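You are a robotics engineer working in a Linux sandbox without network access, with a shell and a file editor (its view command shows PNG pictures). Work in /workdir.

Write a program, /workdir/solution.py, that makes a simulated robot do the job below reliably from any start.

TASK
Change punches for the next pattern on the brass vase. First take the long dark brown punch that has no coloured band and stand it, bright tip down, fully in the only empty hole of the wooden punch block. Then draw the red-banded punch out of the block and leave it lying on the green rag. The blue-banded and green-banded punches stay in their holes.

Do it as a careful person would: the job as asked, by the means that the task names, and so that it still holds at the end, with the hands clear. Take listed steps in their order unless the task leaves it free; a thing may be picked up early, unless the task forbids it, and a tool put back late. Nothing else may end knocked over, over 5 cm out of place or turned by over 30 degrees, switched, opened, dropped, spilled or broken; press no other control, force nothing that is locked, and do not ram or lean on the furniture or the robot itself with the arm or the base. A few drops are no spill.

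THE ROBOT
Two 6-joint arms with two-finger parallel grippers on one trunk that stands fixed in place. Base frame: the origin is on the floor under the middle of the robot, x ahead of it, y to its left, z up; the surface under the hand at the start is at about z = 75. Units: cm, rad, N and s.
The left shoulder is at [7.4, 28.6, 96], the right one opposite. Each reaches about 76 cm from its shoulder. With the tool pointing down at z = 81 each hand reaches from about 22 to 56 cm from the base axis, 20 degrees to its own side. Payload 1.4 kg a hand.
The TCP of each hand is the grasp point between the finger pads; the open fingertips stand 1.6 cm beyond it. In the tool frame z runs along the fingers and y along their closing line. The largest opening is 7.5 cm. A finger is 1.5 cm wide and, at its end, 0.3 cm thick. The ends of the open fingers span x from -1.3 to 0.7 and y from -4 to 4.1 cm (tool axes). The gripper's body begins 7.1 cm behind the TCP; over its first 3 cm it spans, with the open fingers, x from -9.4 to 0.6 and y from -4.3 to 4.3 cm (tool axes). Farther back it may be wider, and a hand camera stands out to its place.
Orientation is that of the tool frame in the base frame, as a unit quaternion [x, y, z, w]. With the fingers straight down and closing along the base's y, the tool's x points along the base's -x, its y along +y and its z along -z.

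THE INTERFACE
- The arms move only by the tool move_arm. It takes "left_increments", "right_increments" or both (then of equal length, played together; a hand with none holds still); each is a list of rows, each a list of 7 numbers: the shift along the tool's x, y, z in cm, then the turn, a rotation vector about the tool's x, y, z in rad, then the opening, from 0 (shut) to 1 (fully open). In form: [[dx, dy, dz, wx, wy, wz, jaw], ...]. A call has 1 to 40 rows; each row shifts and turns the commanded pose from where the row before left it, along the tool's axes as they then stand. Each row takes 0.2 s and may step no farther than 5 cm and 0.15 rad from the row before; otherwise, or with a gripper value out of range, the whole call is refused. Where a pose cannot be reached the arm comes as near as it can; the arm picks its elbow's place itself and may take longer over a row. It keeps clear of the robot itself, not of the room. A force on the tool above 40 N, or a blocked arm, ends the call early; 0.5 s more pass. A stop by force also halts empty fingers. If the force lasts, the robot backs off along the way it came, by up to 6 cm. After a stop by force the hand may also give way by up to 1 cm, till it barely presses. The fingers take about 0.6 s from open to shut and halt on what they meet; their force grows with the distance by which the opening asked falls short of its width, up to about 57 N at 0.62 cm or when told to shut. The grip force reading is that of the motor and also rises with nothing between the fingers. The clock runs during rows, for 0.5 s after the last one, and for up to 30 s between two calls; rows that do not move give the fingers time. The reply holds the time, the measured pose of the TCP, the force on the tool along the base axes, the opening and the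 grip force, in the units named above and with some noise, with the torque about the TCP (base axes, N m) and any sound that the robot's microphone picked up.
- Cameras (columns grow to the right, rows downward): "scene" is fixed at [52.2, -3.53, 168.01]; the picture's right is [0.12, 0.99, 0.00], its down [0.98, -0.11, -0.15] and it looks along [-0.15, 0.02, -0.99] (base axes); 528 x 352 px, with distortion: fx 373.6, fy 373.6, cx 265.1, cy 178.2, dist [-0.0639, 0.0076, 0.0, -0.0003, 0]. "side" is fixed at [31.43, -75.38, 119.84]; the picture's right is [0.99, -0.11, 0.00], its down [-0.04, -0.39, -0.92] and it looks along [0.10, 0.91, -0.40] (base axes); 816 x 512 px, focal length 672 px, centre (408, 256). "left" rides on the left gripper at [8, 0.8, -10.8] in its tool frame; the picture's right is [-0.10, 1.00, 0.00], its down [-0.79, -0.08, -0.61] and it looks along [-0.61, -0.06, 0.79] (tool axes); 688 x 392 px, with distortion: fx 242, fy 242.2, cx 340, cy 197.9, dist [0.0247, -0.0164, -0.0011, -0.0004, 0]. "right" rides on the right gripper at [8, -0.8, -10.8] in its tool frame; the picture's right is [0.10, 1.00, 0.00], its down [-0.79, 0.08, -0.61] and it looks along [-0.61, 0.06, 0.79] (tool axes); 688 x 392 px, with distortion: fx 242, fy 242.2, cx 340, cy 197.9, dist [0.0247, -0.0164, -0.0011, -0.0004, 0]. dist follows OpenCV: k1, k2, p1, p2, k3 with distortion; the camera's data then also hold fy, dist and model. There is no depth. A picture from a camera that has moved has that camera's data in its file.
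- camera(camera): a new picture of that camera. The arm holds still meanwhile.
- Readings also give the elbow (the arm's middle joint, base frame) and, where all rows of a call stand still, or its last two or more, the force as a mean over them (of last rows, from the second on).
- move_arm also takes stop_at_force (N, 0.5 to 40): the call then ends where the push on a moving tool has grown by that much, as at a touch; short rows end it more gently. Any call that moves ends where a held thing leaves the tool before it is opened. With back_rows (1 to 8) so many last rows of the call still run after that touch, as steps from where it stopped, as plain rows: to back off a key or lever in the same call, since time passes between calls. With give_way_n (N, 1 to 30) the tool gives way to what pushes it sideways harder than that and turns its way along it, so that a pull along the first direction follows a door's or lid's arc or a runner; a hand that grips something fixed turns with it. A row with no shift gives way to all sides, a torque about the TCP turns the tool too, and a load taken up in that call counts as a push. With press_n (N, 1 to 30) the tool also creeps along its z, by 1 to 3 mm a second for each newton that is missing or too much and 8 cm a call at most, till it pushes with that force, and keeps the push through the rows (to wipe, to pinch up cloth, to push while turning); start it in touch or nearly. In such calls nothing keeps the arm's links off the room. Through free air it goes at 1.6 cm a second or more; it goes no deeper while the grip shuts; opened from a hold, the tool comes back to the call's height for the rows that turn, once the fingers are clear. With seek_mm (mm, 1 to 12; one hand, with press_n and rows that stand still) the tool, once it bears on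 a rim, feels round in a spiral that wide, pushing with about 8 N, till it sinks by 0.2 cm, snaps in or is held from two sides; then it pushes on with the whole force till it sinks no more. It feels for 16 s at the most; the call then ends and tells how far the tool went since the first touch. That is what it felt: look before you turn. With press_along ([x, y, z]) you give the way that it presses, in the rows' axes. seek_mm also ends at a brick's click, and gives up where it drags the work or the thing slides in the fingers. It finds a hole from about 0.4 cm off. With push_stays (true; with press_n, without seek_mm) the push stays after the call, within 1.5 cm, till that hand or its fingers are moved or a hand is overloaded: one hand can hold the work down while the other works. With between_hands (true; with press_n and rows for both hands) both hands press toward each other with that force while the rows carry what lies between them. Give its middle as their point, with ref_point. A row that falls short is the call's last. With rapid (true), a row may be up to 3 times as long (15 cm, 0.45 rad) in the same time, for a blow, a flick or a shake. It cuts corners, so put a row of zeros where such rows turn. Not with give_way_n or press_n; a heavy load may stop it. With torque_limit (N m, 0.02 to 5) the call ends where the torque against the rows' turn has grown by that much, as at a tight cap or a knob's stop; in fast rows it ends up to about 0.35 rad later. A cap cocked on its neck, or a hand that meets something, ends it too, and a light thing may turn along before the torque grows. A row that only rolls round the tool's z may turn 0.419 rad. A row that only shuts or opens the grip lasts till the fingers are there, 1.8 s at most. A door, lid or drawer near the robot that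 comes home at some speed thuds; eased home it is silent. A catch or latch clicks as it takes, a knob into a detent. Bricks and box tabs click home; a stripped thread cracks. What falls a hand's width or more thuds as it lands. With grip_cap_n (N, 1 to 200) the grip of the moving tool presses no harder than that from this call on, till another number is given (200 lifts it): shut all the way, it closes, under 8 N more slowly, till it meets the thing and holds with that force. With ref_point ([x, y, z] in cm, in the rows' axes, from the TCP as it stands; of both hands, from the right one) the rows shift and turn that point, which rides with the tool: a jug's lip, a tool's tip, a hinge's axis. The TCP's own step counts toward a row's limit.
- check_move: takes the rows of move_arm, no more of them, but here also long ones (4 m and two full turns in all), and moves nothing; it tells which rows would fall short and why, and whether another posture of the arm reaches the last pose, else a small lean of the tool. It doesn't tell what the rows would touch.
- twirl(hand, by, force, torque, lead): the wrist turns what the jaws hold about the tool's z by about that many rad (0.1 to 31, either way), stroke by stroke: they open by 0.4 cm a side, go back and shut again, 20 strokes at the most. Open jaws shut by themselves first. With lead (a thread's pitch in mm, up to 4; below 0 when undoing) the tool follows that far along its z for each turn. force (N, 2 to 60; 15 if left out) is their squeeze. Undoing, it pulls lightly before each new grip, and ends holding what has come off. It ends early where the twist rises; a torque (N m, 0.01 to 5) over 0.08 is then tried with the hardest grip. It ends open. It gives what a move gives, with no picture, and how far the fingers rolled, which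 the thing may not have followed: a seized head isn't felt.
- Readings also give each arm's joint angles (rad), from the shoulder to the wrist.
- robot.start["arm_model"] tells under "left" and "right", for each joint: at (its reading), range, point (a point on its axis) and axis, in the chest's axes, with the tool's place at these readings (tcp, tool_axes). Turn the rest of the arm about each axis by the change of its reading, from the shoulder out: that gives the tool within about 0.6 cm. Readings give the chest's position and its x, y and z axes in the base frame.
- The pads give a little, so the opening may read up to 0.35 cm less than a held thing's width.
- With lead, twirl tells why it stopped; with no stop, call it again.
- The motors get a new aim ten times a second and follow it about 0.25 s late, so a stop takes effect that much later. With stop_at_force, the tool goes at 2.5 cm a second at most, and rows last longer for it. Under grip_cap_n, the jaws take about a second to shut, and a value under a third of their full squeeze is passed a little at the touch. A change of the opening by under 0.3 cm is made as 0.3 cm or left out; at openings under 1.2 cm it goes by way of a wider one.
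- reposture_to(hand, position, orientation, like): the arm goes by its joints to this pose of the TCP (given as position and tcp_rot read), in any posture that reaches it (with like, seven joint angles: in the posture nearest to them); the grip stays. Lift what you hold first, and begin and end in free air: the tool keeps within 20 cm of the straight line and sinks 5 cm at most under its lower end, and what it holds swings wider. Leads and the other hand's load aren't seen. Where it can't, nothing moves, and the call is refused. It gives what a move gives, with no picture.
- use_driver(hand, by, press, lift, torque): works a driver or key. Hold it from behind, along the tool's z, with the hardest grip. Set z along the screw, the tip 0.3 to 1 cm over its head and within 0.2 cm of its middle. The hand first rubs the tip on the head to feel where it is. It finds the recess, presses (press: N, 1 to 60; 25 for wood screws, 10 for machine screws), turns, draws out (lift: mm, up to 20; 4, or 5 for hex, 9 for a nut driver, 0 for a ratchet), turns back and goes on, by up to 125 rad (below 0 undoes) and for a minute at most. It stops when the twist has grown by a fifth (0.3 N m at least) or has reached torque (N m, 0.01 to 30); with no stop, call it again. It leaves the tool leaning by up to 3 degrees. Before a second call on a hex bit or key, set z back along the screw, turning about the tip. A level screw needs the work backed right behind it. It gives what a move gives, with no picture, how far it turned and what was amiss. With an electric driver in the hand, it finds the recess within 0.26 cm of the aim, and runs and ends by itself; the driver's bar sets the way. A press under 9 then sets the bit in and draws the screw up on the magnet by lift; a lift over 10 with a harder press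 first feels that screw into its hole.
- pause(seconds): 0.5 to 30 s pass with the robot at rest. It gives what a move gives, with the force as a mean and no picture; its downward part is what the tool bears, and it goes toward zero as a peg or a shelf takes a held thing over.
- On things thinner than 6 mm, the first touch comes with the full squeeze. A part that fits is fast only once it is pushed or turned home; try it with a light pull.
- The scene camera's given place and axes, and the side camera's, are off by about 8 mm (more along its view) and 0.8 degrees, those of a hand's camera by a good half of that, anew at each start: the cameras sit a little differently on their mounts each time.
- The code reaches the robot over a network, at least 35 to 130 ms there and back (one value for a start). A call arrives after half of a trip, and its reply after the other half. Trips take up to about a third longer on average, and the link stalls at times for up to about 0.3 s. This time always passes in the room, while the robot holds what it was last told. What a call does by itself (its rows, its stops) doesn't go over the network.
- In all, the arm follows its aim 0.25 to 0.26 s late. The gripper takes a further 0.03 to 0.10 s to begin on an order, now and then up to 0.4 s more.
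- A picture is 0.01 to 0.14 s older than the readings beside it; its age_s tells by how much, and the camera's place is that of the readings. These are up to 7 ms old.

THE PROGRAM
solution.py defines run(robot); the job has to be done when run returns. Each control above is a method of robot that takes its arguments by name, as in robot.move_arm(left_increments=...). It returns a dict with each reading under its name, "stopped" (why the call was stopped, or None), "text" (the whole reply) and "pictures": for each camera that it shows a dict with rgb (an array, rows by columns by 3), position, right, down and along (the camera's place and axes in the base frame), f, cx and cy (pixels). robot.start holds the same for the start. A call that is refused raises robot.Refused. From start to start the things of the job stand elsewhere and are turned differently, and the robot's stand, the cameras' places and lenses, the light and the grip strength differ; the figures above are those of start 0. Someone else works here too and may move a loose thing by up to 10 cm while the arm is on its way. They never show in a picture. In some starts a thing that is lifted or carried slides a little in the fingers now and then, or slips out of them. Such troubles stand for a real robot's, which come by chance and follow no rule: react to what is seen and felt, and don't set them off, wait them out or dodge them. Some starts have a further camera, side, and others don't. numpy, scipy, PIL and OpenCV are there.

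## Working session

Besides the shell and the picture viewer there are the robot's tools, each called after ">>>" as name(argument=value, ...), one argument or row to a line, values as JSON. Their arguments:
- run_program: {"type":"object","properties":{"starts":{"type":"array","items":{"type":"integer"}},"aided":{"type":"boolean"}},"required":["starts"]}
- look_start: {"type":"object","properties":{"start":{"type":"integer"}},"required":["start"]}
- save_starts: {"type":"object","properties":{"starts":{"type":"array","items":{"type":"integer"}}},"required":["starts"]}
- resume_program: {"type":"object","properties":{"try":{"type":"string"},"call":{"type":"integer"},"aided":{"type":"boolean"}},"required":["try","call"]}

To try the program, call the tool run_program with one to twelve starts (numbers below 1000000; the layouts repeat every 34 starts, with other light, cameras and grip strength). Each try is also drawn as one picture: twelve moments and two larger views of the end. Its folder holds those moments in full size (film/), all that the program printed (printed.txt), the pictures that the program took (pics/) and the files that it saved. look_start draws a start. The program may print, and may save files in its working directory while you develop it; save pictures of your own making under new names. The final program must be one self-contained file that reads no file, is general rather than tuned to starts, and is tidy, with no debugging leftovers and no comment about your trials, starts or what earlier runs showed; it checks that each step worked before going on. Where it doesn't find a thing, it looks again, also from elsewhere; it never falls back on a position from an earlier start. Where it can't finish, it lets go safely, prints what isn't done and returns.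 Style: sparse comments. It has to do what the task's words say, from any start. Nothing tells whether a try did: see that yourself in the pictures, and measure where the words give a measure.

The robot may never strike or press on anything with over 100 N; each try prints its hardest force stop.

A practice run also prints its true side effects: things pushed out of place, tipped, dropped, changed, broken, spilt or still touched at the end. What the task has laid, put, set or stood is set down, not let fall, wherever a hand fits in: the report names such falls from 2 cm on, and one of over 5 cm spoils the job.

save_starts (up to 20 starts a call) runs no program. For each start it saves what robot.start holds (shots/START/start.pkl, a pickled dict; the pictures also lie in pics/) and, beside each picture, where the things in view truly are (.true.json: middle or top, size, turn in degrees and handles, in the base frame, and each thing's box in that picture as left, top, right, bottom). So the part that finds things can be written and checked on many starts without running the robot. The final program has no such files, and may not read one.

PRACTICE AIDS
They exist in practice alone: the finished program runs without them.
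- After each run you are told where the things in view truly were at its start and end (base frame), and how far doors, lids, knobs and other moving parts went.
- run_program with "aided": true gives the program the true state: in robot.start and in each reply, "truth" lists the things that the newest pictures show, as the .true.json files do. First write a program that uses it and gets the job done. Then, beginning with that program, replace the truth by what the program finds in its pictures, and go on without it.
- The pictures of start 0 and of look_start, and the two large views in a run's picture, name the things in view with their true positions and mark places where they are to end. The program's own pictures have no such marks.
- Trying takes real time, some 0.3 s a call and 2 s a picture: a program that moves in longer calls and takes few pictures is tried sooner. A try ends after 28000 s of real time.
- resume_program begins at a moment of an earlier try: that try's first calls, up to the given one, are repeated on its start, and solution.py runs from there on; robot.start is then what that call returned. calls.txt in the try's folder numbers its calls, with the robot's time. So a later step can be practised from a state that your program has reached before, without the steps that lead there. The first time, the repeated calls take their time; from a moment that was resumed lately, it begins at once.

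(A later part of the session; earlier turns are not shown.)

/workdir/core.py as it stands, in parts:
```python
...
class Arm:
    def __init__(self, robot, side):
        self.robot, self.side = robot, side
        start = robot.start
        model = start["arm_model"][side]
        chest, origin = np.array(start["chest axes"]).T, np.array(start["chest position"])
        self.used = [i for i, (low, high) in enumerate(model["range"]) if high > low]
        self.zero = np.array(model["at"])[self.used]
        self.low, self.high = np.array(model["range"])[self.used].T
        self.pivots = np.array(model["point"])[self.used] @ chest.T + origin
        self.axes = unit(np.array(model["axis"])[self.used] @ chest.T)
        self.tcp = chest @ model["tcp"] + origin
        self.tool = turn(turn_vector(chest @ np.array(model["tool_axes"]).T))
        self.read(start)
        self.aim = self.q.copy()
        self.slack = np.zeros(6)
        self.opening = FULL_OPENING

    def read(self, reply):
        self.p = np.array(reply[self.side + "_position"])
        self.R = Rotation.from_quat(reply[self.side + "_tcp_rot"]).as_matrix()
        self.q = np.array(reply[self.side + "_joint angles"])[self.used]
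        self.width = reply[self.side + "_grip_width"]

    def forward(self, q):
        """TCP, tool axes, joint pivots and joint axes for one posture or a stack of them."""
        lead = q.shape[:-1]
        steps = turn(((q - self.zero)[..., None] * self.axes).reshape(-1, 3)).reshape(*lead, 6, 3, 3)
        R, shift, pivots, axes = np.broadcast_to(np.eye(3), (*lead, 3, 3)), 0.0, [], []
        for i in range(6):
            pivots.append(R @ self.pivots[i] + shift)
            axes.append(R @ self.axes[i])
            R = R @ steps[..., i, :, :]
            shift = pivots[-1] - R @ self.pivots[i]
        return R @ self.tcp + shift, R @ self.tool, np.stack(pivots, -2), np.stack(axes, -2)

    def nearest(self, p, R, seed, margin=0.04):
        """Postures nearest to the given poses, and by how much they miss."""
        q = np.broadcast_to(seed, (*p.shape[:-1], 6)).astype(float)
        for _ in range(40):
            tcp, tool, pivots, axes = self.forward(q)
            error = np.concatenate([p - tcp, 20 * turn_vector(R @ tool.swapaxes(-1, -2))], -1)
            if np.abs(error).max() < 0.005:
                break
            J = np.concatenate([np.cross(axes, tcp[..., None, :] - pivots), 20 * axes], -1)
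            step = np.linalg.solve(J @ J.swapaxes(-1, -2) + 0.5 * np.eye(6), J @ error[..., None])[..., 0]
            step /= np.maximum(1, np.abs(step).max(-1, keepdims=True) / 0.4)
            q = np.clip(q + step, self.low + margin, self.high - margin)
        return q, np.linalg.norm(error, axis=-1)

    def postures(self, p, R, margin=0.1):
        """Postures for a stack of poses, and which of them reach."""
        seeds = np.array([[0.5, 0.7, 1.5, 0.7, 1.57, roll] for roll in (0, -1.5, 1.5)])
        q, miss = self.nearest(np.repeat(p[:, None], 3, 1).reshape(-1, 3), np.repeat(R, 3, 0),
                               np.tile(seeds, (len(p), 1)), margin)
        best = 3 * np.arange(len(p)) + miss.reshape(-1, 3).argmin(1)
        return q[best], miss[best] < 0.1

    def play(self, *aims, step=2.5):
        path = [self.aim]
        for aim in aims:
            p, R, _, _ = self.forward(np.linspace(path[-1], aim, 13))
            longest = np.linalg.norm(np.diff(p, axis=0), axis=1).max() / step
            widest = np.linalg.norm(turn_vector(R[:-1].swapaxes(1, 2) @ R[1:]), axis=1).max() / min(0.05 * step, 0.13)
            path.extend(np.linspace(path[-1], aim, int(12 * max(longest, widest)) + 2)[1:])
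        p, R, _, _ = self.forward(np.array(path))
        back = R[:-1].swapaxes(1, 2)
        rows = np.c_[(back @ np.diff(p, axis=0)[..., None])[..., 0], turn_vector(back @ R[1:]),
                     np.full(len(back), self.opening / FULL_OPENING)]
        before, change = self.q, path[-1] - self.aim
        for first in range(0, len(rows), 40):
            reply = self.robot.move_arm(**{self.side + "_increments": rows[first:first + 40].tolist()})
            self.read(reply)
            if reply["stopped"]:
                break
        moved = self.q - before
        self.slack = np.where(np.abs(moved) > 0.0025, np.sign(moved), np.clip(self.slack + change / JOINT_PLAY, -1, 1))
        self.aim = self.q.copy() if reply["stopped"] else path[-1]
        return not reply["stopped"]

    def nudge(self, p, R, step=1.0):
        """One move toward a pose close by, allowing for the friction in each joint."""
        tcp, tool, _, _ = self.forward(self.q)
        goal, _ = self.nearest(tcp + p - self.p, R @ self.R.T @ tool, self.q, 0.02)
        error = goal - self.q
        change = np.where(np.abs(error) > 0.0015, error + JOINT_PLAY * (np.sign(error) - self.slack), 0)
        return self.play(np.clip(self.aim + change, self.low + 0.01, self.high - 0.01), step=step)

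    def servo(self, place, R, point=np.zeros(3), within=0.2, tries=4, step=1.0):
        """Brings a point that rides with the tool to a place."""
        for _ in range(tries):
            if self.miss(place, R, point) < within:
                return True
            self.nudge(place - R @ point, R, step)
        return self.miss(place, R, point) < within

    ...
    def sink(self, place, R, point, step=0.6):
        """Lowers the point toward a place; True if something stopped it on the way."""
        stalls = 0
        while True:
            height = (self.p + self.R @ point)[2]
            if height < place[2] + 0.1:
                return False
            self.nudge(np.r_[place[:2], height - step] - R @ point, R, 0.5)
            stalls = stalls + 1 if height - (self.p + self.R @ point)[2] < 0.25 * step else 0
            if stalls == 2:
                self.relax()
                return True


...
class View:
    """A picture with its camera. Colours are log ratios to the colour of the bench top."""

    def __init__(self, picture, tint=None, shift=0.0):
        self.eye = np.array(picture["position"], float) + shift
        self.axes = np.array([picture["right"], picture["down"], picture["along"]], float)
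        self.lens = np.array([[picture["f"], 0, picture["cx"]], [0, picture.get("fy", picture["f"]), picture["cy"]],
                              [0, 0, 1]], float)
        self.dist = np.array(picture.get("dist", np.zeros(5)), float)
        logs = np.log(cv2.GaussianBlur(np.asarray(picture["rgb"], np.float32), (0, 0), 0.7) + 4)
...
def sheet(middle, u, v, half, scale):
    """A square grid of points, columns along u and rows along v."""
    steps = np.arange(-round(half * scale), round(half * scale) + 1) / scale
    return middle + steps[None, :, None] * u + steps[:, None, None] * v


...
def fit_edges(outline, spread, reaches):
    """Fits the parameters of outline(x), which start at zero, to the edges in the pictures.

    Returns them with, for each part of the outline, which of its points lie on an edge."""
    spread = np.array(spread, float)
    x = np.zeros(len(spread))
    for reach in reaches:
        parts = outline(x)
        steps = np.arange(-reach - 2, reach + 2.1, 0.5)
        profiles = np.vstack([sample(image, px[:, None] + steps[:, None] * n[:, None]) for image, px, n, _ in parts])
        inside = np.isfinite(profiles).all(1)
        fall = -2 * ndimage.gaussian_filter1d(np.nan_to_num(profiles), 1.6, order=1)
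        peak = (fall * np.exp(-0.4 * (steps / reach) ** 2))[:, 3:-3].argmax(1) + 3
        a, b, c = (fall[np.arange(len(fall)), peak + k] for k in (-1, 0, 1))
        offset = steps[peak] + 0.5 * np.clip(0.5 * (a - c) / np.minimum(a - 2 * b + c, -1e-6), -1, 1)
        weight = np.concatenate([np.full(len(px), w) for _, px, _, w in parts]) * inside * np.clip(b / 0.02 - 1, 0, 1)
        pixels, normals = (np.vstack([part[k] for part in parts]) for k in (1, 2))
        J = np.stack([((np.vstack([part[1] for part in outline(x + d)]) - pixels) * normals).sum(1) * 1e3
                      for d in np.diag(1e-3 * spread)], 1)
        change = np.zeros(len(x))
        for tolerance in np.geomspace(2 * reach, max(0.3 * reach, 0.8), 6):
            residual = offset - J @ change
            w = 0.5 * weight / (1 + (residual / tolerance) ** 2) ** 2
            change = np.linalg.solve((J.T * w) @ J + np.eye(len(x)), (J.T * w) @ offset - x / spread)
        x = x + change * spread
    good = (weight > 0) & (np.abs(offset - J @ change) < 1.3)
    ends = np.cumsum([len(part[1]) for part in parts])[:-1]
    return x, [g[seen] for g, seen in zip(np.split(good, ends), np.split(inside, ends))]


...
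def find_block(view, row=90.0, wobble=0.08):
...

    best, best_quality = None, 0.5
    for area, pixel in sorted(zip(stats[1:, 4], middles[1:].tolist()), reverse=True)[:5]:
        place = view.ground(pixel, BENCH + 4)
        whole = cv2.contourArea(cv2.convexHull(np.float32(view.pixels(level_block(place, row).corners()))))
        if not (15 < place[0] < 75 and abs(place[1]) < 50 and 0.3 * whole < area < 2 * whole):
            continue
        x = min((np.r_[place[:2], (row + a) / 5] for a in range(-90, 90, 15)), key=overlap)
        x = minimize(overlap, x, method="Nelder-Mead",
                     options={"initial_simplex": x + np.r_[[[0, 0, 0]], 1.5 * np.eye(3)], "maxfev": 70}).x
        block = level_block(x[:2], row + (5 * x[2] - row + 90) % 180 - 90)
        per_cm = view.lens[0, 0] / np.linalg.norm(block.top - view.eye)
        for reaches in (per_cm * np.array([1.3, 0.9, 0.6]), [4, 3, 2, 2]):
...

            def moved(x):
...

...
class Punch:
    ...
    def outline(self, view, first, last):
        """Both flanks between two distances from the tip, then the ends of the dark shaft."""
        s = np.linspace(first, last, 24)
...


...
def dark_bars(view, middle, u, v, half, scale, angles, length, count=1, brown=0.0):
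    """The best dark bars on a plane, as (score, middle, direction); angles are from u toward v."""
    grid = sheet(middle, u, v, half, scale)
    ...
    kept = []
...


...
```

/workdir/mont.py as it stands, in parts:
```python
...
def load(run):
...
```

View /workdir/m0.png

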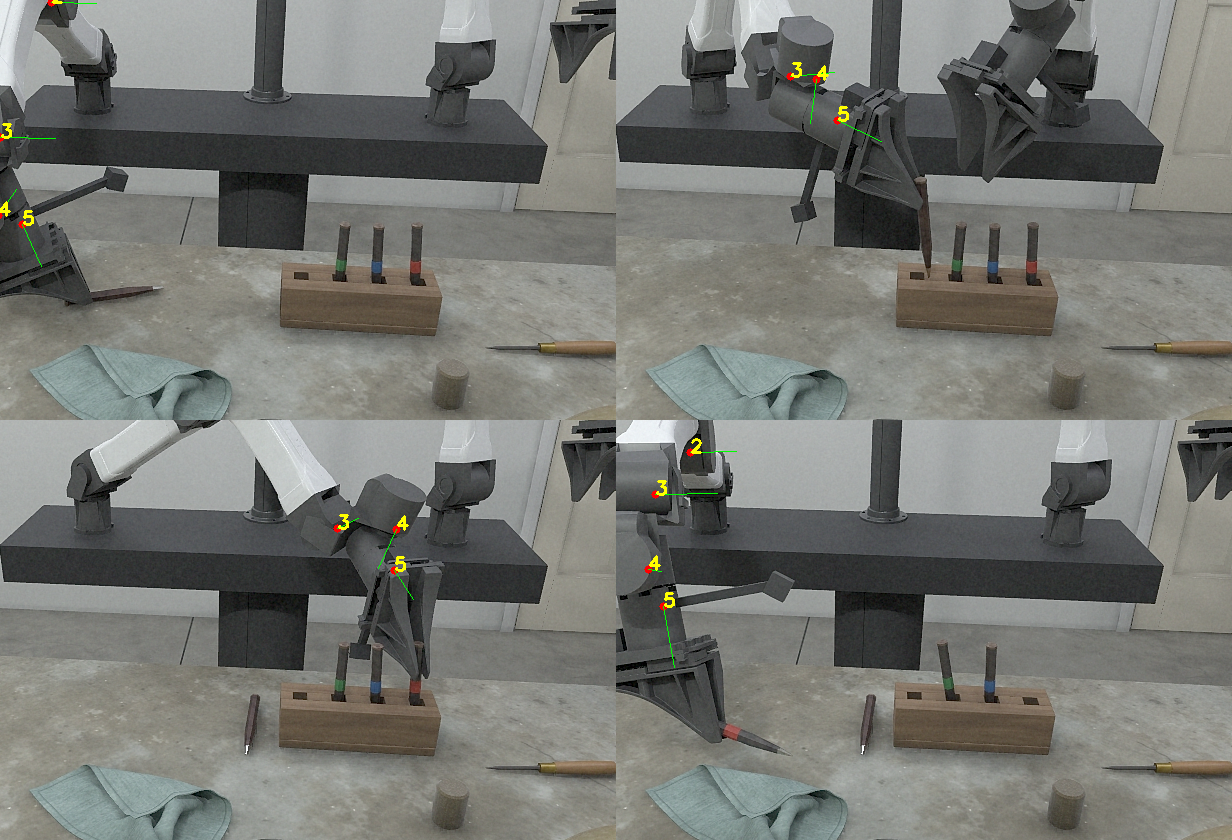

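```bash
cd /workdir && cp motion.py motion_v1.py && cp vision.py vision_v1.py && cat > head.py <<'EOF'
"""Stands the dark punch in the block's empty hole, then lays the red-banded punch on the rag.

The right arm does the work and the left hand's camera watches the block. Lengths are in cm.
"""
from collections import namedtuple
from itertools import combinations, product

import cv2
import numpy as np
from scipy import ndimage
from scipy.optimize import minimize
from scipy.spatial.distance import cdist
from scipy.spatial.transform import Rotation

UP = np.array([0.0, 0.0, 1.0])
BENCH = 75.0
BLOCK_SIZE = np.array([18.0, 6.0, 5.5])
HOLES = np.array([[along, 0.0, 0.0] for along in (-6.75, -2.25, 2.25, 6.75)])
HOLE_WIDTH, HOLE_DEPTH = 1.7, 4.3
PUNCH_RADIUS, BRIGHT_TIP, BAND_MIDDLE = 0.6, 1.3, 6.25
PUNCH_TAPER = ([1.3, 2.8, 4.3], [0.28, 0.47, 0.63])

FULL_OPENING = 7.5
JOINT_PLAY = np.array([3, 9, 5, 4, 4, 5]) * 1e-3
# The shape of a finger, by distance behind the TCP.
FINGER_THICKNESS = ([-1.3, -0.3, 1, 2.5, 4, 5.5], [0.23, 0.42, 0.63, 1.2, 1.85, 2.42])
FINGER_RELIEF = ([-1.6, 0.7, 3], [0.02, 0.1, 0.25])
FINGER_BACK = ([-1.6, 3, 4.8], [-0.5, -4.7, -9.3])
FINGER_FRONT = 0.7
CHEST_LOW, CHEST_HIGH = np.array([-12.0, -36.0, 85.0]), np.array([12.0, 36.0, 92.0])


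class Setback(Exception):
    """A step did not work; the job goes on from what is seen next."""


def unit(v):
    return v / np.linalg.norm(v, axis=-1, keepdims=True)


def turn(vector):
    return Rotation.from_rotvec(vector).as_matrix()


def turn_vector(matrix):
    return Rotation.from_matrix(matrix).as_rotvec()


def heading(degrees):
    return np.array([np.cos(np.radians(degrees)), np.sin(np.radians(degrees)), 0.0])


def bearing(v):
    return np.degrees(np.arctan2(v[1], v[0]))


def angle_between(a, b):
    return np.degrees(np.arccos(np.clip(unit(a) @ unit(b), -1, 1)))


def pointing(azimuth, dip):
    """Tool axes with the fingers toward azimuth and dip degrees below level, camera beneath."""
    z = heading(azimuth) * np.cos(np.radians(dip)) - UP * np.sin(np.radians(dip))
    y = heading(azimuth + 90)
    return np.c_[np.cross(y, z), y, z]


def frame(first, second):
    third = unit(np.cross(first, second))
    return np.c_[first, np.cross(third, first), third]


def box_distance(points, half):
    beyond = np.abs(points) - half
    return np.linalg.norm(np.maximum(beyond, 0), axis=-1) + np.minimum(beyond.max(-1), 0)


def sized(points, radius):
    return np.concatenate([points, np.broadcast_to(radius, points.shape[:-1])[..., None]], -1)


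class Punch:
    def __init__(self, kind, tip, axis):
        """The kind is "dark" or the colour of the band; the axis runs from the tip to the head."""
        self.kind, self.tip, self.axis = kind, tip, unit(axis)
        self.length = 12.5 if kind == "dark" else 11.5

    def point(self, from_tip):
        return self.tip + np.multiply.outer(from_tip, self.axis)

    @property
    def middle(self):
        return self.point(self.length / 2)

    def placed(self, p, R):
        return Punch(self.kind, p + R @ self.tip, R @ self.axis)

    def relative(self, p, R):
        return Punch(self.kind, (self.tip - p) @ R, self.axis @ R)

    def balls(self, radius=0.7):
        return sized(self.point(np.linspace(0.5, self.length - 0.5, 12)), radius)


class Block:
    def __init__(self, top, axes):
        """The middle of the top face, and the axes: along the row of holes, across it, up."""
        self.top, self.axes = top, axes

    @classmethod
    def level(cls, place, row):
        return cls(np.r_[place[:2], BENCH + BLOCK_SIZE[2]], turn(np.radians(row) * UP))

    @property
    def row(self):
        return bearing(self.axes[:, 0])

    def point(self, local):
        return self.top + local @ self.axes.T

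    def local(self, point):
        return (point - self.top) @ self.axes

    def corners(self):
        return self.point(np.array(list(product((-0.5, 0.5), (-0.5, 0.5), (-1, 0)))) * BLOCK_SIZE)

    def distance(self, points):
        return box_distance(self.local(points) + UP * BLOCK_SIZE / 2, BLOCK_SIZE / 2)

    def seated(self, kind, hole):
        return Punch(kind, self.point(HOLES[hole] - HOLE_DEPTH * UP), self.axes[:, 2])
EOF
cat > motion.py <<'EOF'


def finger_edges(opening, side, z):
    """The outer front edge and the inner back edge of a finger, in the tool frame."""
    front = np.c_[np.full_like(z, FINGER_FRONT), side * (opening / 2 + np.interp(-z, *FINGER_THICKNESS)), z]
    back = np.c_[np.interp(-z, *FINGER_BACK), side * (opening / 2 + np.interp(-z, *FINGER_RELIEF)), z]
    return front, back


def hand_balls(opening):
    """Balls (x, y, z, radius) in the tool frame that cover the fingers, the body and the camera."""
    balls = []
    for z in np.linspace(1.4, -5.5, 9):
        radius = np.interp(-z, *FINGER_THICKNESS) / 2
        for x in np.arange(FINGER_FRONT - radius, np.interp(-z, *FINGER_BACK), -max(1.0, 2 * radius)):
            balls += [[x, side * (opening / 2 + radius), z, radius] for side in (-1, 1)]
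    balls += [[x, y, -7.5, 1.8] for x in np.linspace(-8.3, -0.8, 4) for y in np.linspace(-3.5, 3.5, 4)]
    balls += [[-4.4, 0, z, 3.2] for z in (-11, -14, -17)]
    balls += [[x, 0, -12.8, 1.2] for x in (0, 2, 4, 6)] + [[8.5, 0, -12.5, 2.4]]
    return np.array(balls)


class Arm:
    """An arm, moved along paths in joint space. held is the punch in its hand, in the tool frame."""

    def __init__(self, robot, side):
        self.robot, self.side = robot, side
        start = robot.start
        model = start["arm_model"][side]
        chest, origin = np.array(start["chest axes"]).T, np.array(start["chest position"])
        self.used = [i for i, (low, high) in enumerate(model["range"]) if high > low]
        self.zero = np.array(model["at"])[self.used]
        self.low, self.high = np.array(model["range"])[self.used].T
        self.pivots = np.array(model["point"])[self.used] @ chest.T + origin
        self.axes = unit(np.array(model["axis"])[self.used] @ chest.T)
        self.tcp = chest @ model["tcp"] + origin
        self.tool = turn(turn_vector(chest @ np.array(model["tool_axes"]).T))
        self.read(start)
        self.aim = self.q.copy()
        self.slack = np.zeros(6)
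        self.opening = FULL_OPENING
        self.held = None

    def read(self, reply):
        self.p = np.array(reply[self.side + "_position"])
        self.R = Rotation.from_quat(reply[self.side + "_tcp_rot"]).as_matrix()
        self.q = np.array(reply[self.side + "_joint angles"])[self.used]
        self.width = reply[self.side + "_grip_width"]

    def forward(self, q):
        """TCP, tool axes, joint pivots and joint axes for one posture or a stack of them."""
        lead = q.shape[:-1]
        steps = turn(((q - self.zero)[..., None] * self.axes).reshape(-1, 3)).reshape(*lead, 6, 3, 3)
        R, shift, pivots, axes = np.broadcast_to(np.eye(3), (*lead, 3, 3)), 0.0, [], []
        for i in range(6):
            pivots.append(R @ self.pivots[i] + shift)
            axes.append(R @ self.axes[i])
            R = R @ steps[..., i, :, :]
            shift = pivots[-1] - R @ self.pivots[i]
        return R @ self.tcp + shift, R @ self.tool, np.stack(pivots, -2), np.stack(axes, -2)

    def nearest(self, p, R, seed, margin=0.04):
        """Postures nearest to the given poses, and by how much they miss."""
        q = np.broadcast_to(seed, (*p.shape[:-1], 6)).astype(float)
        for _ in range(30):
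            tcp, tool, pivots, axes = self.forward(q)
            error = np.concatenate([p - tcp, 20 * turn_vector(R @ tool.swapaxes(-1, -2))], -1)
            if np.abs(error).max() < 0.005:
                break
            J = np.concatenate([np.cross(axes, tcp[..., None, :] - pivots), 20 * axes], -1)
            step = np.linalg.solve(J @ J.swapaxes(-1, -2) + 0.5 * np.eye(6), J @ error[..., None])[..., 0]
            step /= np.maximum(1, np.abs(step).max(-1, keepdims=True) / 0.4)
            q = np.clip(q + step, self.low + margin, self.high - margin)
        return q, np.linalg.norm(error, axis=-1)

    def postures(self, p, R, margin=0.1):
        """Postures for a stack of poses, and which of them reach."""
        seeds = np.array([[0.5, 0.7, 1.5, 0.7, 1.57, roll] for roll in (-1.2, 1.2)])
        q, miss = self.nearest(np.repeat(p, 2, 0), np.repeat(R, 2, 0), np.tile(seeds, (len(p), 1)), margin)
        best = 2 * np.arange(len(p)) + miss.reshape(-1, 2).argmin(1)
        return q[best], miss[best] < 0.1

    def shifted(self, q, shift):
        p, R, _, _ = self.forward(q)
        return self.nearest(p + shift, R, q)[0]

    def balls(self, q, opening, held):
        """Balls that cover the hand, its load and the forearm, for a stack of postures."""
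        local = np.vstack([hand_balls(opening)] + ([held.balls()] if held else []))
        p, R, pivots, axes = self.forward(q)
        links = np.concatenate([np.linspace(pivots[:, 2], pivots[:, 3], 5, axis=1), pivots[:, 4:5],
                                pivots[:, 4:5] - 4 * axes[:, 4:5]], 1)
        return np.concatenate([sized(p[:, None] + local[:, :3] @ R.swapaxes(1, 2), local[:, 3]), sized(links, 3.8)], 1)

    def path(self, start, aims, step):
        path = [start]
        for aim in aims:
            p, R, _, _ = self.forward(np.linspace(path[-1], aim, 13))
            longest = np.linalg.norm(np.diff(p, axis=0), axis=1).max() / step
            widest = np.linalg.norm(turn_vector(R[:-1].swapaxes(1, 2) @ R[1:]), axis=1).max() / min(0.05 * step, 0.13)
            path.extend(np.linspace(path[-1], aim, int(12 * max(longest, widest)) + 2)[1:])
        return np.array(path)

    def play(self, *aims, step=2.5):
        path = self.path(self.aim, aims, step)
        p, R, _, _ = self.forward(path)
        back = R[:-1].swapaxes(1, 2)
        rows = np.c_[(back @ np.diff(p, axis=0)[..., None])[..., 0], turn_vector(back @ R[1:]),
                     np.full(len(back), self.opening / FULL_OPENING)]
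        before, change = self.q, path[-1] - self.aim
        for first in range(0, len(rows), 40):
            reply = self.robot.move_arm(**{self.side + "_increments": rows[first:first + 40].tolist()})
            self.read(reply)
            if reply["stopped"]:
                break
        moved = self.q - before
        self.slack = np.where(np.abs(moved) > 0.0025, np.sign(moved), np.clip(self.slack + change / JOINT_PLAY, -1, 1))
        self.aim = self.q.copy() if reply["stopped"] else path[-1]
        if self.held and self.width < 0.7:
            self.held = None
            raise Setback("the punch slipped out of the fingers")
        if reply["stopped"]:
            raise Setback(f"the {self.side} arm was stopped: {reply['stopped']}")

    def nudge(self, p, R, step=1.0):
        """One move toward a pose close by, allowing for the friction in each joint."""
        tcp, tool, _, _ = self.forward(self.q)
        goal, _ = self.nearest(tcp + p - self.p, R @ self.R.T @ tool, self.q, 0.02)
        error = goal - self.q
        change = np.where(np.abs(error) > 0.0015, error + JOINT_PLAY * (np.sign(error) - self.slack), 0)
        self.play(np.clip(self.aim + change, self.low + 0.01, self.high - 0.01), step=step)

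    def servo(self, place, R, point, within=0.2, tries=4):
        """Brings a point that rides with the tool to a place."""
        for _ in range(tries):
            off = (self.p + self.R @ point - place) * [1, 1, 0.5]
            if max(np.linalg.norm(off), 8 * np.linalg.norm(turn_vector(R @ self.R.T))) < within:
                return
            self.nudge(place - R @ point, R)

    def relax(self):
        self.play(self.q.copy())

    def set_opening(self, opening):
        self.opening = opening
        self.play(self.aim)

    def sink(self, place, R, point, step=0.6):
        """Lowers the point toward a place; True if something stopped it on the way."""
        stalls = 0
        while stalls < 2:
            height = (self.p + self.R @ point)[2]
            if height < place[2] + 0.1:
                return False
            self.nudge(np.r_[place[:2], height - step] - R @ point, R, 0.5)
            stalls = stalls + 1 if height - (self.p + self.R @ point)[2] < 0.25 * step else 0
        self.relax()
        return True
EOF
cat > vision.py <<'EOF'


class View:
    """A picture with its camera. Colours are log ratios to the colour of the bench top."""

    def __init__(self, picture, tint=None, shift=0.0, wobble=0.08, hidden=()):
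        """wobble is how far the camera's axes may be off; hidden are convex bodies that block the view."""
        self.eye = np.array(picture["position"], float) + shift
        self.axes = np.array([picture["right"], picture["down"], picture["along"]], float)
        self.lens = np.array([[picture["f"], 0, picture["cx"]], [0, picture.get("fy", picture["f"]), picture["cy"]],
                              [0, 0, 1]], float)
        self.dist = np.array(picture.get("dist", np.zeros(5)), float)
        self.wobble = wobble
        logs = np.log(cv2.GaussianBlur(np.asarray(picture["rgb"], np.float32), (0, 0), 0.7) + 4)
        mask = np.zeros(logs.shape[:2], np.uint8)
        for body in hidden:
            cv2.fillConvexPoly(mask, cv2.convexHull(np.int32(self.pixels(body))), 1)
        logs[cv2.dilate(mask, np.ones((7, 7))) > 0] = np.nan
        maps = [logs.mean(2), logs[..., 0] - logs[..., 1], logs[..., 2] - logs[..., 1]]
        if tint is None:
            bench = np.mgrid[36:70:0.5, -40:40:0.5, BENCH:BENCH + 1].reshape(3, -1).T
            seen = np.stack([self.at(m, bench) for m in maps], 1)
            seen = seen[np.isfinite(seen[:, 0])]
            tint = np.median(seen[seen[:, 0] > np.percentile(seen[:, 0], 75) - 0.5], 0)
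        self.tint = tint
        self.light, self.red, self.blue = (m - t for m, t in zip(maps, tint))
        self.steel = -self.light - 2 * np.clip(-self.blue - 0.05, 0, 0.25)
        self.wood = np.clip(self.red - 0.6 * self.blue - np.clip(-1.6 * self.blue - 2.4 * self.red, 0, None)
                            - 2 * np.clip(self.blue + 0.03, 0, None), 0.05, 0.33)

    def pixels(self, points):
        local = (points - self.eye) @ self.axes.T
        x, y = np.moveaxis(np.clip(local[..., :2] / np.maximum(local[..., 2:], 1e-3), -2, 2), -1, 0)
        k1, k2, p1, p2, k3 = self.dist
        r2 = np.minimum(x * x + y * y, 3.5)
        gain = 1 + r2 * (k1 + r2 * (k2 + r2 * k3))
        bent = np.stack([x * gain + 2 * p1 * x * y + p2 * (r2 + 2 * x * x),
                         y * gain + 2 * p2 * x * y + p1 * (r2 + 2 * y * y)], -1)
        return bent * self.lens.diagonal()[:2] + self.lens[:2, 2]

    def ground(self, pixel, height):
        flat = cv2.undistortPoints(np.array(pixel, float).reshape(1, 1, 2), self.lens, self.dist)
        ray = unit(np.r_[flat.ravel(), 1] @ self.axes)
        return self.eye + ray * (height - self.eye[2]) / min(ray[2], -0.05)

    def at(self, image, points):
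        return sample(image, self.pixels(points))

    def per_cm(self, point):
        return self.lens[0, 0] / np.linalg.norm(point - self.eye)

    def register(self, seen, block):
        """Moves the camera so that the block as it is seen falls on the block as it is known."""
        self.eye, self.axes = block.point(seen.local(self.eye)), self.axes @ seen.axes @ block.axes.T


def sample(image, pixels):
    return ndimage.map_coordinates(image, [pixels[..., 1], pixels[..., 0]], order=1, cval=np.nan)


def typical(values):
    values = values[np.isfinite(values)]
    return np.median(values) if len(values) else np.nan


def sheet(middle, u, v, half, scale):
    """A square grid of points, columns along u and rows along v."""
    steps = np.arange(-round(half * scale), round(half * scale) + 1) / scale
    return middle + steps[None, :, None] * u + steps[:, None, None] * v


def edge(view, image, points, along, outward, weight=1.0):
    """Places where an image is expected to fall off outward: image, pixels, normals and weight."""
    pixels = view.pixels(points)
    normals = unit((view.pixels(points + 0.01 * along) - pixels)[:, ::-1] * [1, -1] + 1e-12)
    sign = np.sign(((view.pixels(points + 0.01 * outward) - pixels) * normals).sum(1))
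    return image, pixels, normals * sign[:, None], weight


def fit_edges(outline, spread, reaches):
    """Fits the parameters of outline(x), which start at zero, to the edges in the pictures.

    Returns them with, for each part of the outline, which of its visible points lie on an edge."""
    spread = np.array(spread, float)
    x = np.zeros(len(spread))
    for reach in reaches:
        parts = outline(x)
        steps = np.arange(-reach - 2, reach + 2.1, 0.5)
        profiles = np.vstack([sample(image, px[:, None] + steps[:, None] * n[:, None]) for image, px, n, _ in parts])
        inside = np.isfinite(profiles[:, np.abs(steps) < 3]).all(1)
        fall = np.nan_to_num(-2 * ndimage.gaussian_filter1d(profiles, 1.6, order=1, truncate=2.5))
        peak = (fall * np.exp(-0.4 * (steps / reach) ** 2))[:, 3:-3].argmax(1) + 3
        a, b, c = (fall[np.arange(len(fall)), peak + k] for k in (-1, 0, 1))
        offset = steps[peak] + 0.5 * np.clip(0.5 * (a - c) / np.minimum(a - 2 * b + c, -1e-6), -1, 1)
        weight = np.concatenate([np.full(len(px), w) for _, px, _, w in parts]) * inside * np.clip(b / 0.02 - 1, 0, 1)
        pixels, normals = (np.vstack([part[k] for part in parts]) for k in (1, 2))
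        J = np.stack([((np.vstack([part[1] for part in outline(x + d)]) - pixels) * normals).sum(1) * 1e3
                      for d in np.diag(1e-3 * spread)], 1)
        change = np.zeros(len(x))
        for tolerance in np.geomspace(2 * reach, max(0.3 * reach, 0.8), 6):
            residual = offset - J @ change
            w = 0.5 * weight / (1 + (residual / tolerance) ** 2) ** 2
            change = np.linalg.solve((J.T * w) @ J + np.eye(len(x)), (J.T * w) @ offset - x / spread)
        x = x + change * spread
    good = (weight > 0) & (np.abs(offset - J @ change) < 1.3)
    ends = np.cumsum([len(part[1]) for part in parts])[:-1]
    return x, [g[seen] for g, seen in zip(np.split(good, ends), np.split(inside, ends))]


def share(groups, least=8):
    flags = np.concatenate(groups)
    return flags.sum() / max(len(flags), least)


def mount_shift(view, arm):
    """How far a hand's camera sits from its given place, in the tool frame, as the fingers show."""

    def outline(x):
        parts = []
        for side in (-1, 1):
            for k, z in enumerate((np.linspace(1.2, -5.4, 23), np.linspace(1.2, -2.5, 10))):
                points, onward = (arm.p + (finger_edges(arm.width, side, z + d)[k] - x) @ arm.R.T for d in (0, 0.1))
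                parts.append(edge(view, view.steel, points, onward - points, (1 - 2 * k) * side * arm.R[:, 1]))
            end = np.array([[FINGER_FRONT, side * (arm.width / 2 + y), 1.38] for y in (0.1, 0.15, 0.2)])
            parts.append(edge(view, view.steel, arm.p + (end - x) @ arm.R.T, arm.R[:, 1], arm.R[:, 0]))
        return parts

    x, good = fit_edges(outline, [0.5] * 3, [20, 12, 6, 3, 2])
    return x if share(good) > 0.7 else np.zeros(3)


class Camera:
    def __init__(self, robot, name, arm=None):
        self.robot, self.name, self.arm = robot, name, arm
        view = View(robot.start["pictures"][name])
        self.tint = view.tint
        self.shift = mount_shift(view, arm) if arm else np.zeros(3)

    def look(self):
        picture, arm = self.robot.camera(camera=self.name)["pictures"][self.name], self.arm
        if not arm:
            return View(picture, self.tint, self.shift, 0.015)
        bodies = [np.array(list(product((-9.8, 0.9), (-5.2, 5.2), (-12, -5.5))))]
        for side in (-1, 1):
            front, back = finger_edges(arm.width, side, np.array([1.6, -3, -5.5, -8]))
            bodies.append(np.vstack([front, back, np.c_[front[:, 0], back[:, 1:]]]))
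        return View(picture, self.tint, arm.R @ self.shift, 0.08, [arm.p + body @ arm.R.T for body in bodies])


def block_outline(view, block, eye):
    """The silhouette, then the rims of the holes, as seen from eye (in the block's own axes)."""
    middle, half, axis = -UP * BLOCK_SIZE / 2, BLOCK_SIZE / 2, np.eye(3)
    points, along, outward = [], [], []
    for (i, j), a, b in product(combinations(range(3), 2), (-1, 1), (-1, 1)):
        if (a * (eye - middle)[i] > half[i]) != (b * (eye - middle)[j] > half[j]):
            k = 3 - i - j
            for s in np.arange(0.5 - half[k], half[k] - 0.4, 0.5):
                points.append(middle + (a * axis[i] + b * axis[j]) * half + s * axis[k])
                along.append(axis[k])
                outward.append(a * axis[i] + b * axis[j])
    parts = [edge(view, view.wood, block.point(np.array(points)), along @ block.axes.T, outward @ block.axes.T)]
    outward = np.repeat(np.r_[axis[:2], -axis[:2]], 4, 0)
    along = np.cross(UP, outward)
    rim = HOLE_WIDTH * (outward / 2 + along * np.tile([-0.3, -0.1, 0.1, 0.3], 4)[:, None])
    return parts + [edge(view, view.steel, block.point(hole + rim), along @ block.axes.T, outward @ block.axes.T)
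                    for hole in HOLES]


def fit_block(view, block):
    """Refines a block on its edges, and tells how well they agree."""
    spread = [3, 3, 20 * view.wobble, view.wobble, view.wobble, 0.3]
    for reaches, used in ((view.per_cm(block.top) * np.array([1.3, 0.9, 0.6]), 1), ([4, 3, 2, 2], None)):
        guess, eye = block, block.local(view.eye)

        def moved(x):
            return Block(guess.top + x[:3], turn(x[3:]) @ guess.axes)

        x, good = fit_edges(lambda x: block_outline(view, moved(x), eye)[:used], spread, np.maximum(reaches, 2))
        block = moved(x)
    return block, min(share(good[:1], 60), share(good[1:], 24) + 0.25)


def find_block(view, expected=None):
    """The block as this camera sees it, or None."""
    row = expected.row if expected else 90.0
    mask = cv2.morphologyEx(np.uint8(view.wood > 0.2), cv2.MORPH_OPEN, np.ones((3, 3)))
    _, _, stats, middles = cv2.connectedComponentsWithStats(cv2.morphologyEx(mask, cv2.MORPH_CLOSE, np.ones((7, 7))))
    reward = np.float32((mask - 0.4) * np.isfinite(view.wood))

    def misfit(x):
        hull = cv2.convexHull(np.int32(8 * view.pixels(Block.level(x, 5 * x[2]).corners())))
        return -cv2.sumElems(reward * cv2.fillConvexPoly(np.zeros_like(mask), hull, 1, shift=3))[0]

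    guesses = [np.r_[expected.top[:2], row / 5]] if expected else []
    for area, pixel in sorted(zip(stats[1:, 4], middles[1:].tolist()), reverse=True)[:5]:
        place = view.ground(pixel, BENCH + 4)
        whole = cv2.contourArea(cv2.convexHull(np.float32(view.pixels(Block.level(place, row).corners()))))
        if 15 < place[0] < 75 and abs(place[1]) < 50 and 0.3 * whole < area < 2 * whole:
            guesses.append(min((np.r_[place[:2], (row + a) / 5] for a in range(-90, 90, 15)), key=misfit))
    best, best_quality = None, 0.6
    for x in guesses:
        x = minimize(misfit, x, method="Nelder-Mead",
                     options={"initial_simplex": x + np.r_[[[0, 0, 0]], 1.5 * np.eye(3)], "maxfev": 70}).x
        block, quality = fit_block(view, Block.level(x, row + (5 * x[2] - row + 90) % 180 - 90))
        if quality > best_quality:
            best, best_quality = block, quality
        if best_quality > 0.8:
            break
    note("block", round(best_quality, 2))
    return best


def band_colour(view, points):
    """The colour of the band that covers a good part of these points, or None."""
    red, blue = view.at(view.red, points), view.at(view.blue, points)
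    votes = {"red": (red > 0.5) & (blue > -0.25), "blue": (blue > 0.35) & (red < -0.15),
             "green": (red < -0.3) & (blue < -0.08)}
    colour = max(votes, key=lambda name: votes[name].mean())
    return colour if votes[colour].mean() > 0.15 else None


def hole_contents(view, block):
    """For each hole "empty" or the kind of punch that stands in it; None where that is unclear."""
    found, up = [], block.axes[:, 2]
    for index, hole in enumerate(block.point(HOLES)):
        side = unit(np.cross(up, view.eye - hole))
        wood = typical(view.at(view.steel, hole + 1.9 * np.r_[block.axes.T[:2], -block.axes.T[:2]]))
        mouth = typical(view.at(view.steel, sheet(hole, *block.axes.T[:2], 0.5, 6)))
        behind = typical(view.at(view.steel, sheet(hole + 2 * np.cross(up, side), *block.axes.T[:2], 0.3, 10)))
        colour = band_colour(view, sheet(block.seated("dark", index).point(BAND_MIDDLE), side, up, 0.9, 6))
        note("hole", np.array([mouth - wood, behind - wood]), colour)
        found.append(colour or ("dark" if behind > wood + 0.4 else
                                "empty" if behind < wood + 0.25 < mouth else None))
    return found


def punch_outline(view, punch, first, last):
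    """Both flanks between two distances from the tip, then the ends of the dark shaft."""
    s = np.linspace(first, last, 24)
    side = unit(np.cross(punch.axis, punch.middle - view.eye))
    parts = [edge(view, view.steel, punch.point(s) + sign * np.interp(s, *PUNCH_TAPER)[:, None] * side, punch.axis,
                  sign * side) for sign in (-1, 1)]
    bulge = PUNCH_RADIUS * abs(punch.axis @ unit(punch.point(punch.length) - view.eye))
    across = np.array([-0.12, -0.04, 0.04, 0.12])[:, None] * side
    for end, sign, shown in ((BRIGHT_TIP, -1, first <= 2), (punch.length - 0.15 + bulge, 1, last >= punch.length - 1)):
        parts.append(edge(view, view.steel, punch.point(end) + across, side, sign * punch.axis, float(shown)))
    return parts


def fit_punch(views, guess, spread, lean, first=1.7, last=None, reach=0.8):
    """Refines a punch on its edges, and tells how well they agree.

    spread (cm) and lean (rad) say, by axis, how far the guess may be off."""
    last = last or guess.length - 0.6

    def moved(x):
        axis = turn(x[3:]) @ guess.axis
        return Punch(guess.kind, guess.middle + x[:3] - axis * guess.length / 2, axis)

    reaches = np.maximum(views[0].per_cm(guess.middle) * reach * np.array([1, 0.6, 0.4, 0.2]), 2)
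    x, good = fit_edges(lambda x: [part for view in views for part in punch_outline(view, moved(x), first, last)],
                        np.r_[spread, lean], reaches)
    return moved(x), min(share(good[i:i + 2], 20) for i in range(0, len(good), 4))


def fit_lying(view, guess, reach=0.8):
    return fit_punch([view], guess, [2, 2, 0.2 + 4 * view.wobble], [view.wobble / 2, view.wobble / 2, 0.2], reach=reach)


def dark_bars(view, middle, u, v, half, scale, angles, length, count=1, brown=False):
    """The best dark bars on a plane, as (score, middle, direction); angles are from u toward v."""
    grid = sheet(middle, u, v, half + length / 2 + 2, scale)
    images = np.float32(np.dstack([view.at(view.steel, grid), view.at(view.red, grid)]))
    images = cv2.GaussianBlur(images, (3, 3), 0.15 * scale)
    size, flank, span = len(grid), round(1.1 * scale), round(length * scale) | 1
    centre, found = (size - 1) / 2, []
    outside = np.linalg.norm(grid - middle, axis=-1) > half
    for angle in angles:
        M = cv2.getRotationMatrix2D((centre, centre), float(angle), 1)
        steel, red = cv2.split(cv2.warpAffine(images, M, (size, size), borderValue=(np.nan, np.nan)))
        ridge = steel - np.maximum(np.roll(steel, flank, 0), np.roll(steel, -flank, 0))
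        ridge = np.clip(np.nan_to_num(ridge), -0.1, 0.5)
        inner, outer = (cv2.boxFilter(ridge, -1, (n, 1), normalize=False) for n in (span, span + 2 * round(2 * scale)))
        score = (inner - 0.7 * (outer - inner)) / span + 0.02 * cv2.blur(np.nan_to_num(steel), (span, 1))
        if brown:
            score *= np.clip(cv2.blur(np.clip(np.nan_to_num(red), -0.4, 0.2), (span, 1)) / 0.08, 0.2, 1)
        score[outside] = -1
        direction = u * np.cos(np.radians(angle)) + v * np.sin(np.radians(angle))
        across = v * np.cos(np.radians(angle)) - u * np.sin(np.radians(angle))
        for _ in range(count):
            _, top, _, (column, row) = cv2.minMaxLoc(score)
            found.append((top, middle + ((column - centre) * direction + (row - centre) * across) / scale, direction))
            cv2.circle(score, (column, row), round(4 * scale), -1, -1)
    kept = []
    for bar in sorted(found, key=lambda bar: -bar[0]):
        if len(kept) < count and all(np.linalg.norm(bar[1] - other[1]) > 3 for other in kept):
            kept.append(bar)
    return kept


def find_lying(view, kind, near, half, block):
    """The punch of this kind that lies on the bench within half of a place, or None."""
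    length = Punch(kind, near, UP).length
    bars = dark_bars(view, np.r_[near[:2], BENCH + PUNCH_RADIUS], heading(0), heading(90), half, 4 if half > 20 else 6,
                     np.arange(0, 180, 3), length - BRIGHT_TIP, 5, kind == "dark")
    for score, middle, direction in bars:
        if score < 0.15 or block.distance(middle) < -1:
            continue
        shaft = middle + np.linspace(-4.5, 4.5, 37)[:, None] * direction
        red, blue = view.at(view.red, shaft), view.at(view.blue, shaft)
        banded = np.sum((red > max(typical(red) + 0.25, 0.3)) & (blue > -0.25)) >= 2
        brown = 0.07 < typical(red) < 0.35 and typical(blue) > -0.1
        note("bar", round(score, 2), middle, np.array([typical(red), typical(blue)]), banded)
        if not (banded and typical(red) < 0.12 if kind == "red" else brown and not banded):
            continue
        fits = [fit_lying(view, Punch(kind, middle - axis * (length + BRIGHT_TIP) / 2, axis))
                for axis in (direction, -direction)]
        punch, quality = max(fits, key=lambda fit: fit[1] + taper(view, fit[0]))
        note("fits", np.array([[q, taper(view, f)] for f, q in fits]).ravel())
        if quality > 0.65:
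            return Punch(kind, np.r_[punch.tip[:2], BENCH + PUNCH_RADIUS], punch.axis * [1, 1, 0])
    return None


def taper(view, punch):
    """By how much the shaft looks slimmer at its tip end than at its head end."""
    across = np.linspace(-1.1, 1.1, 23)[:, None] * unit(np.cross(punch.axis, punch.middle - view.eye))
    bulk = []
    for s in (np.linspace(1.7, 2.9, 7), punch.length - np.linspace(0.6, 1.8, 7)):
        strip = view.at(view.steel, punch.point(s)[:, None] + across)
        bulk.append(typical(strip[:, 2:-2].mean(1) - strip[:, [0, -1]].mean(1)))
    return np.nan_to_num((bulk[1] - bulk[0]) / max(bulk[1] + bulk[0], 0.1))


def find_upright(views, guess, half, first, last):
    """A punch that hangs or stands near a guess, and how well its edges agree."""
    middle, normals, shifts, leans = guess.point((first + last) / 2), [], [], []
    for view in views:
        side = unit(np.cross(guess.axis, middle - view.eye))
        score, place, axis = dark_bars(view, middle, guess.axis, side, half, 10, np.arange(-18, 18.1, 1.5),
                                       last - first, brown=guess.kind == "dark")[0]
        normals.append(unit(np.cross(axis, place - view.eye)))
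        shifts.append((place - middle) @ normals[-1])
        leans.append(-guess.axis @ normals[-1])
        note("upright", round(score, 2), place - middle, axis)
    shift, lean = np.linalg.lstsq(normals + [guess.axis], np.r_[np.c_[shifts, leans], [[0, 0]]], rcond=0.05)[0].T
    axis = unit(guess.axis + lean)
    guess = Punch(guess.kind, middle + shift - axis * (first + last) / 2, axis)
    fits = [fit_punch(views, Punch(guess.kind, guess.point(slide), axis), [0.5, 0.5, 1], [0.1, 0.1, 0.01], first, last)
            for slide in (0, -1.2, 1.2)]
    note("upright fits", [(f.tip, round(q, 2)) for f, q in fits])
    return max(fits, key=lambda fit: fit[1] - 0.02 * np.linalg.norm(fit[0].tip - guess.tip))


class Rag:
    def __init__(self, grid, mask, whole):
        """mask tells which points of the grid, two to a cm, the rag covers."""
        self.origin, self.points, self.whole = grid[0, 0], grid[mask], whole
        self.depth = (ndimage.distance_transform_edt(mask) - ndimage.distance_transform_edt(~mask)) / 2

    def inside(self, points):
        """How far points lie within the rag's outline."""
        return np.nan_to_num(sample(self.depth, 2 * (points - self.origin)[..., :2]), nan=-20)


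def find_rag(view):
    grid = sheet(np.array([55, -5, BENCH + 1]), heading(0), heading(90), 50, 2)
    red, light = view.at(view.red, grid), view.at(view.light, grid)
    mask = cv2.morphologyEx(np.uint8((red < -0.11) & (light > -0.75)), cv2.MORPH_OPEN, np.ones((3, 3)))
    labels, count = ndimage.label(cv2.morphologyEx(mask, cv2.MORPH_CLOSE, np.ones((7, 7))))
    patches = [ndimage.binary_fill_holes(labels == label) for label in range(1, count + 1)]
    patches = [patch for patch in patches
               if ndimage.distance_transform_edt(patch).max() > 5 and typical(light[patch]) > -0.45]
    if not patches:
        return None
    patch = max(patches, key=np.sum)
    return Rag(grid, patch, np.isfinite(red[ndimage.binary_dilation(patch, iterations=2)]).all())
EOF
cat > note.py <<'EOF'

VERBOSE = [True]
def note(*a):
    if VERBOSE[0]: print('      .', *a)
EOF
cat > mk.sh <<'EOF'
#!/bin/bash
cd /workdir
cat head.py note.py motion.py vision.py job.py > core.py
if [ "$1" = final ]; then cat head.py motion.py vision.py job.py | grep -v '^\s*note(' > solution.py; else cat core.py devlog.py > solution.py; fi
EOF
chmod +x mk.sh; touch job.py; ./mk.sh
cat > tv.py <<'EOF'
from core import *
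import pickle,json,glob,time,sys
np.set_printoptions(precision=2,suppress=True,linewidth=200)
VERBOSE[0]=len(sys.argv)>2
class Rb:
    def camera(s,camera): return {'pictures':s.start['pictures']}
for s in (map(int,sys.argv[2:]) if len(sys.argv)>2 else range(20)):
    d=pickle.load(open(f'shots/{s}/start.pkl','rb')); th={}; rb=Rb(); rb.start=d
    for f in glob.glob(f'shots/{s}/pics/*.true.json'):
        for t in json.load(open(f))['things']: th.setdefault(t['name'],t)
    for c in sys.argv[1].split(','):
        t0=time.time(); cam=Camera(rb,c,None if c=='scene' else Arm(rb,c)); v=cam.look()
        T=th['dark chasing punch']; B=np.array(th['wooden punch block']['centre'])+[0,0,2.8]
        b=find_block(v); t1=time.time()
        p=find_lying(v,'dark',np.array([45,-8,75.]),35,Block.level(B,90)); t2=time.time(); r=find_rag(v)
        print(s,c[:2],'B',*((b.top-B,round(b.row),''.join((x or '?')[0] for x in hole_contents(v,b)) if c!='scene' else '') if b else ['none']),
          'P',*(((p.middle-T['centre'])[:2],round((bearing(-p.axis)-T['yaw']+180)%360-180)) if p else ['none']),
          'R',*((r.points.mean(0)[:2]-th['green rag']['centre'][:2],len(r.points)//4,int(r.whole)) if r else ['none']),f'{t1-t0:.1f} {t2-t1:.1f}')
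EOF
python3 tv.py scene,right
```

```text
0 sc B [-1.06 -0.42 -0.41] 90  P [-0.85  0.11] 0 R [-1.32 -0.84] 184 1 0.1 0.2
0 ri B [ 0.97  1.23 -2.35] 92 ?gbr P [ 0.55 -0.37] 2 R [-1.5 -1.3] 140 0 0.1 0.2
1 sc B [-0.44  0.95 -0.35] 89  P [-3.95  2.94] 180 R [-0.89  0.09] 187 1 0.1 0.2
1 ri B [-0.12 -0.28 -1.82] 89 egbr P [12.81 36.36] 85 R [-3.81 -1.36] 133 0 0.1 0.2
2 sc B [ 1.02  0.11 -0.71] 89  P [0.81 0.28] 0 R [ 0.6  -0.44] 186 1 0.1 0.2
2 ri B [ 1.45 -0.86 -2.39] 87 ??br P [-1.38 -2.16] -2 R [-3.3 -2.7] 130 0 0.1 0.2
3 sc B [ 0.15  0.67 -0.04] 90  P [0.09 0.56] 1 R [ 0.23 -0.25] 193 1 0.1 0.2
3 ri B [-2.07  1.21 -1.77] 95 egbr P [10.08 51.29] 88 R [-2.11 -0.34] 162 0 0.1 0.2
4 sc B [ 0.15  0.3  -0.18] 90  P [-0.01  0.09] 0 R [ 0.44 -1.11] 198 1 0.1 0.2
4 ri B [ 0.45  1.68 -1.47] 93 ??br P [ 0.27 -0.23] 3 R [-1.55 -0.31] 100 0 0.2 0.2
5 sc B [-0.46 -1.7  -0.18] 90  P [-0.37 -1.37] 0 R [-0.58 -2.47] 188 1 0.1 0.2
5 ri B [ 1.36  1.47 -0.45] 91 ??br P [0.81 0.6 ] -2 R [-0.48 -0.6 ] 135 0 0.1 0.2
6 sc B [ 0.87 -0.24 -0.23] 90  P [ 0.99 -0.5 ] 0 R [ 1.24 -1.41] 197 0 0.1 0.2
6 ri B [0.94 2.42 0.16] 90 ???r P [0.43 1.86] -1 R none 0.1 0.2
7 sc B [ 0.08 -0.7  -0.27] 90  P [-0.27 -2.2 ] -180 R [ 0.08 -1.77] 190 1 0.1 0.2
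7 ri B [ 0.44 -0.02 -2.03] 89 egbr P [-0.68 -0.45] 0 R [-2.4  -2.55] 165 0 0.1 0.2
8 sc B [ 0.03  1.09 -0.19] 89  P [-0.21  1.03] -1 R [-0.16 -0.01] 191 1 0.1 0.2
8 ri B [-0.98  0.87 -1.98] 93 egbr P [ 4.8  46.94] -43 R [-2.13 -0.96] 166 0 0.1 0.2
9 sc B [-1.15  0.29 -0.27] 90  P [0.23 0.38] 180 R [-1.31 -0.72] 194 1 0.1 0.2
9 ri B [-0.46  1.8   0.03] 93 egbr P [0.09 1.08] 4 R [0.76 1.99] 179 0 0.1 0.2
10 sc B [ 0.99  1.61 -0.2 ] 91  P [1.55 1.2 ] 1 R [1.6  0.61] 195 1 0.1 0.2
10 ri B [-0.43  2.85 -1.27] 97 ?gbr P [1.4  1.07] 6 R none 0.1 0.2
11 sc B [ 1.06 -1.84 -0.42] 91  P [ 1.21 -1.69] 0 R [ 1.11 -2.37] 179 1 0.1 0.2
11 ri B [-0.41  0.78 -0.91] 92 egbr P none R [-2.03 -0.6 ] 167 0 0.1 0.2
12 sc B [-0.47 -0.37 -0.39] 90  P [-0.5 -0. ] 1 R [-0.74 -0.32] 183 1 0.1 0.2
12 ri B [ 3.14  0.23 -1.46] 88 ?gbr P [ 1.79 -1.14] -1 R [ 2.74 -2.85] 209 0 0.1 0.2
13 sc B [-1.88  0.43 -0.34] 90  P [-1.72  0.09] 0 R [-1.52 -1.01] 200 1 0.1 0.2
13 ri B [ 2.69  1.4  -1.04] 89 egbr P [ 1.81 -0.61] -1 R none 0.1 0.2
14 sc B [-0.09  0.11 -0.29] 90  P [0.04 0.16] 0 R [-0.06 -0.43] 186 1 0.1 0.2
14 ri B [-1.04  2.75 -2.97] 93 egb? P [-2.62 -0.04] -175 R none 0.1 0.2
15 sc B [-0.46 -1.5  -0.38] 90  P [-0.44 -1.74] 1 R [-0.27 -2.36] 196 1 0.1 0.2
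15 ri B [0.84 3.93 0.63] 93 ?gbr P [-0.8  0.7] 180 R none 0.2 0.3
16 sc B [-1.13 -0.05 -0.69] 90  P [13.51 25.97] -54 R [-1.09 -0.28] 186 1 0.1 0.3
16 ri B [-0.72  2.52  0.92] 93 egbr P [0.16 1.89] 3 R [0.28 2.65] 189 0 0.2 0.3
17 sc B [-1.08  0.54  0.02] 90  P [-1.05  0.28] 1 R [-0.8  -0.72] 196 1 0.1 0.3
17 ri B [ 0.01  0.93 -2.2 ] 92 ???r P [ 7.98 33.34] 40 R none 0.2 0.2
18 sc B [ 0.64  1.17 -0.14] 90  P [-0.59  0.19] 179 R [ 0.78 -0.02] 194 0 0.1 0.2
18 ri B [-0.6   0.7  -1.42] 93 egbr P [ 0.64 -0.1 ] 3 R [ 0.31 -0.98] 183 0 0.1 0.2
19 sc B [-0.02  0.35 -0.43] 90  P [0.11 0.6 ] 1 R [-0.21  0.08] 183 1 0.1 0.2
19 ri B [ 1.24  1.49 -0.26] 90 ?ebr P [0.35 0.66] -1 R [-2.52 -2.45] 89 0 0.1 0.2
```

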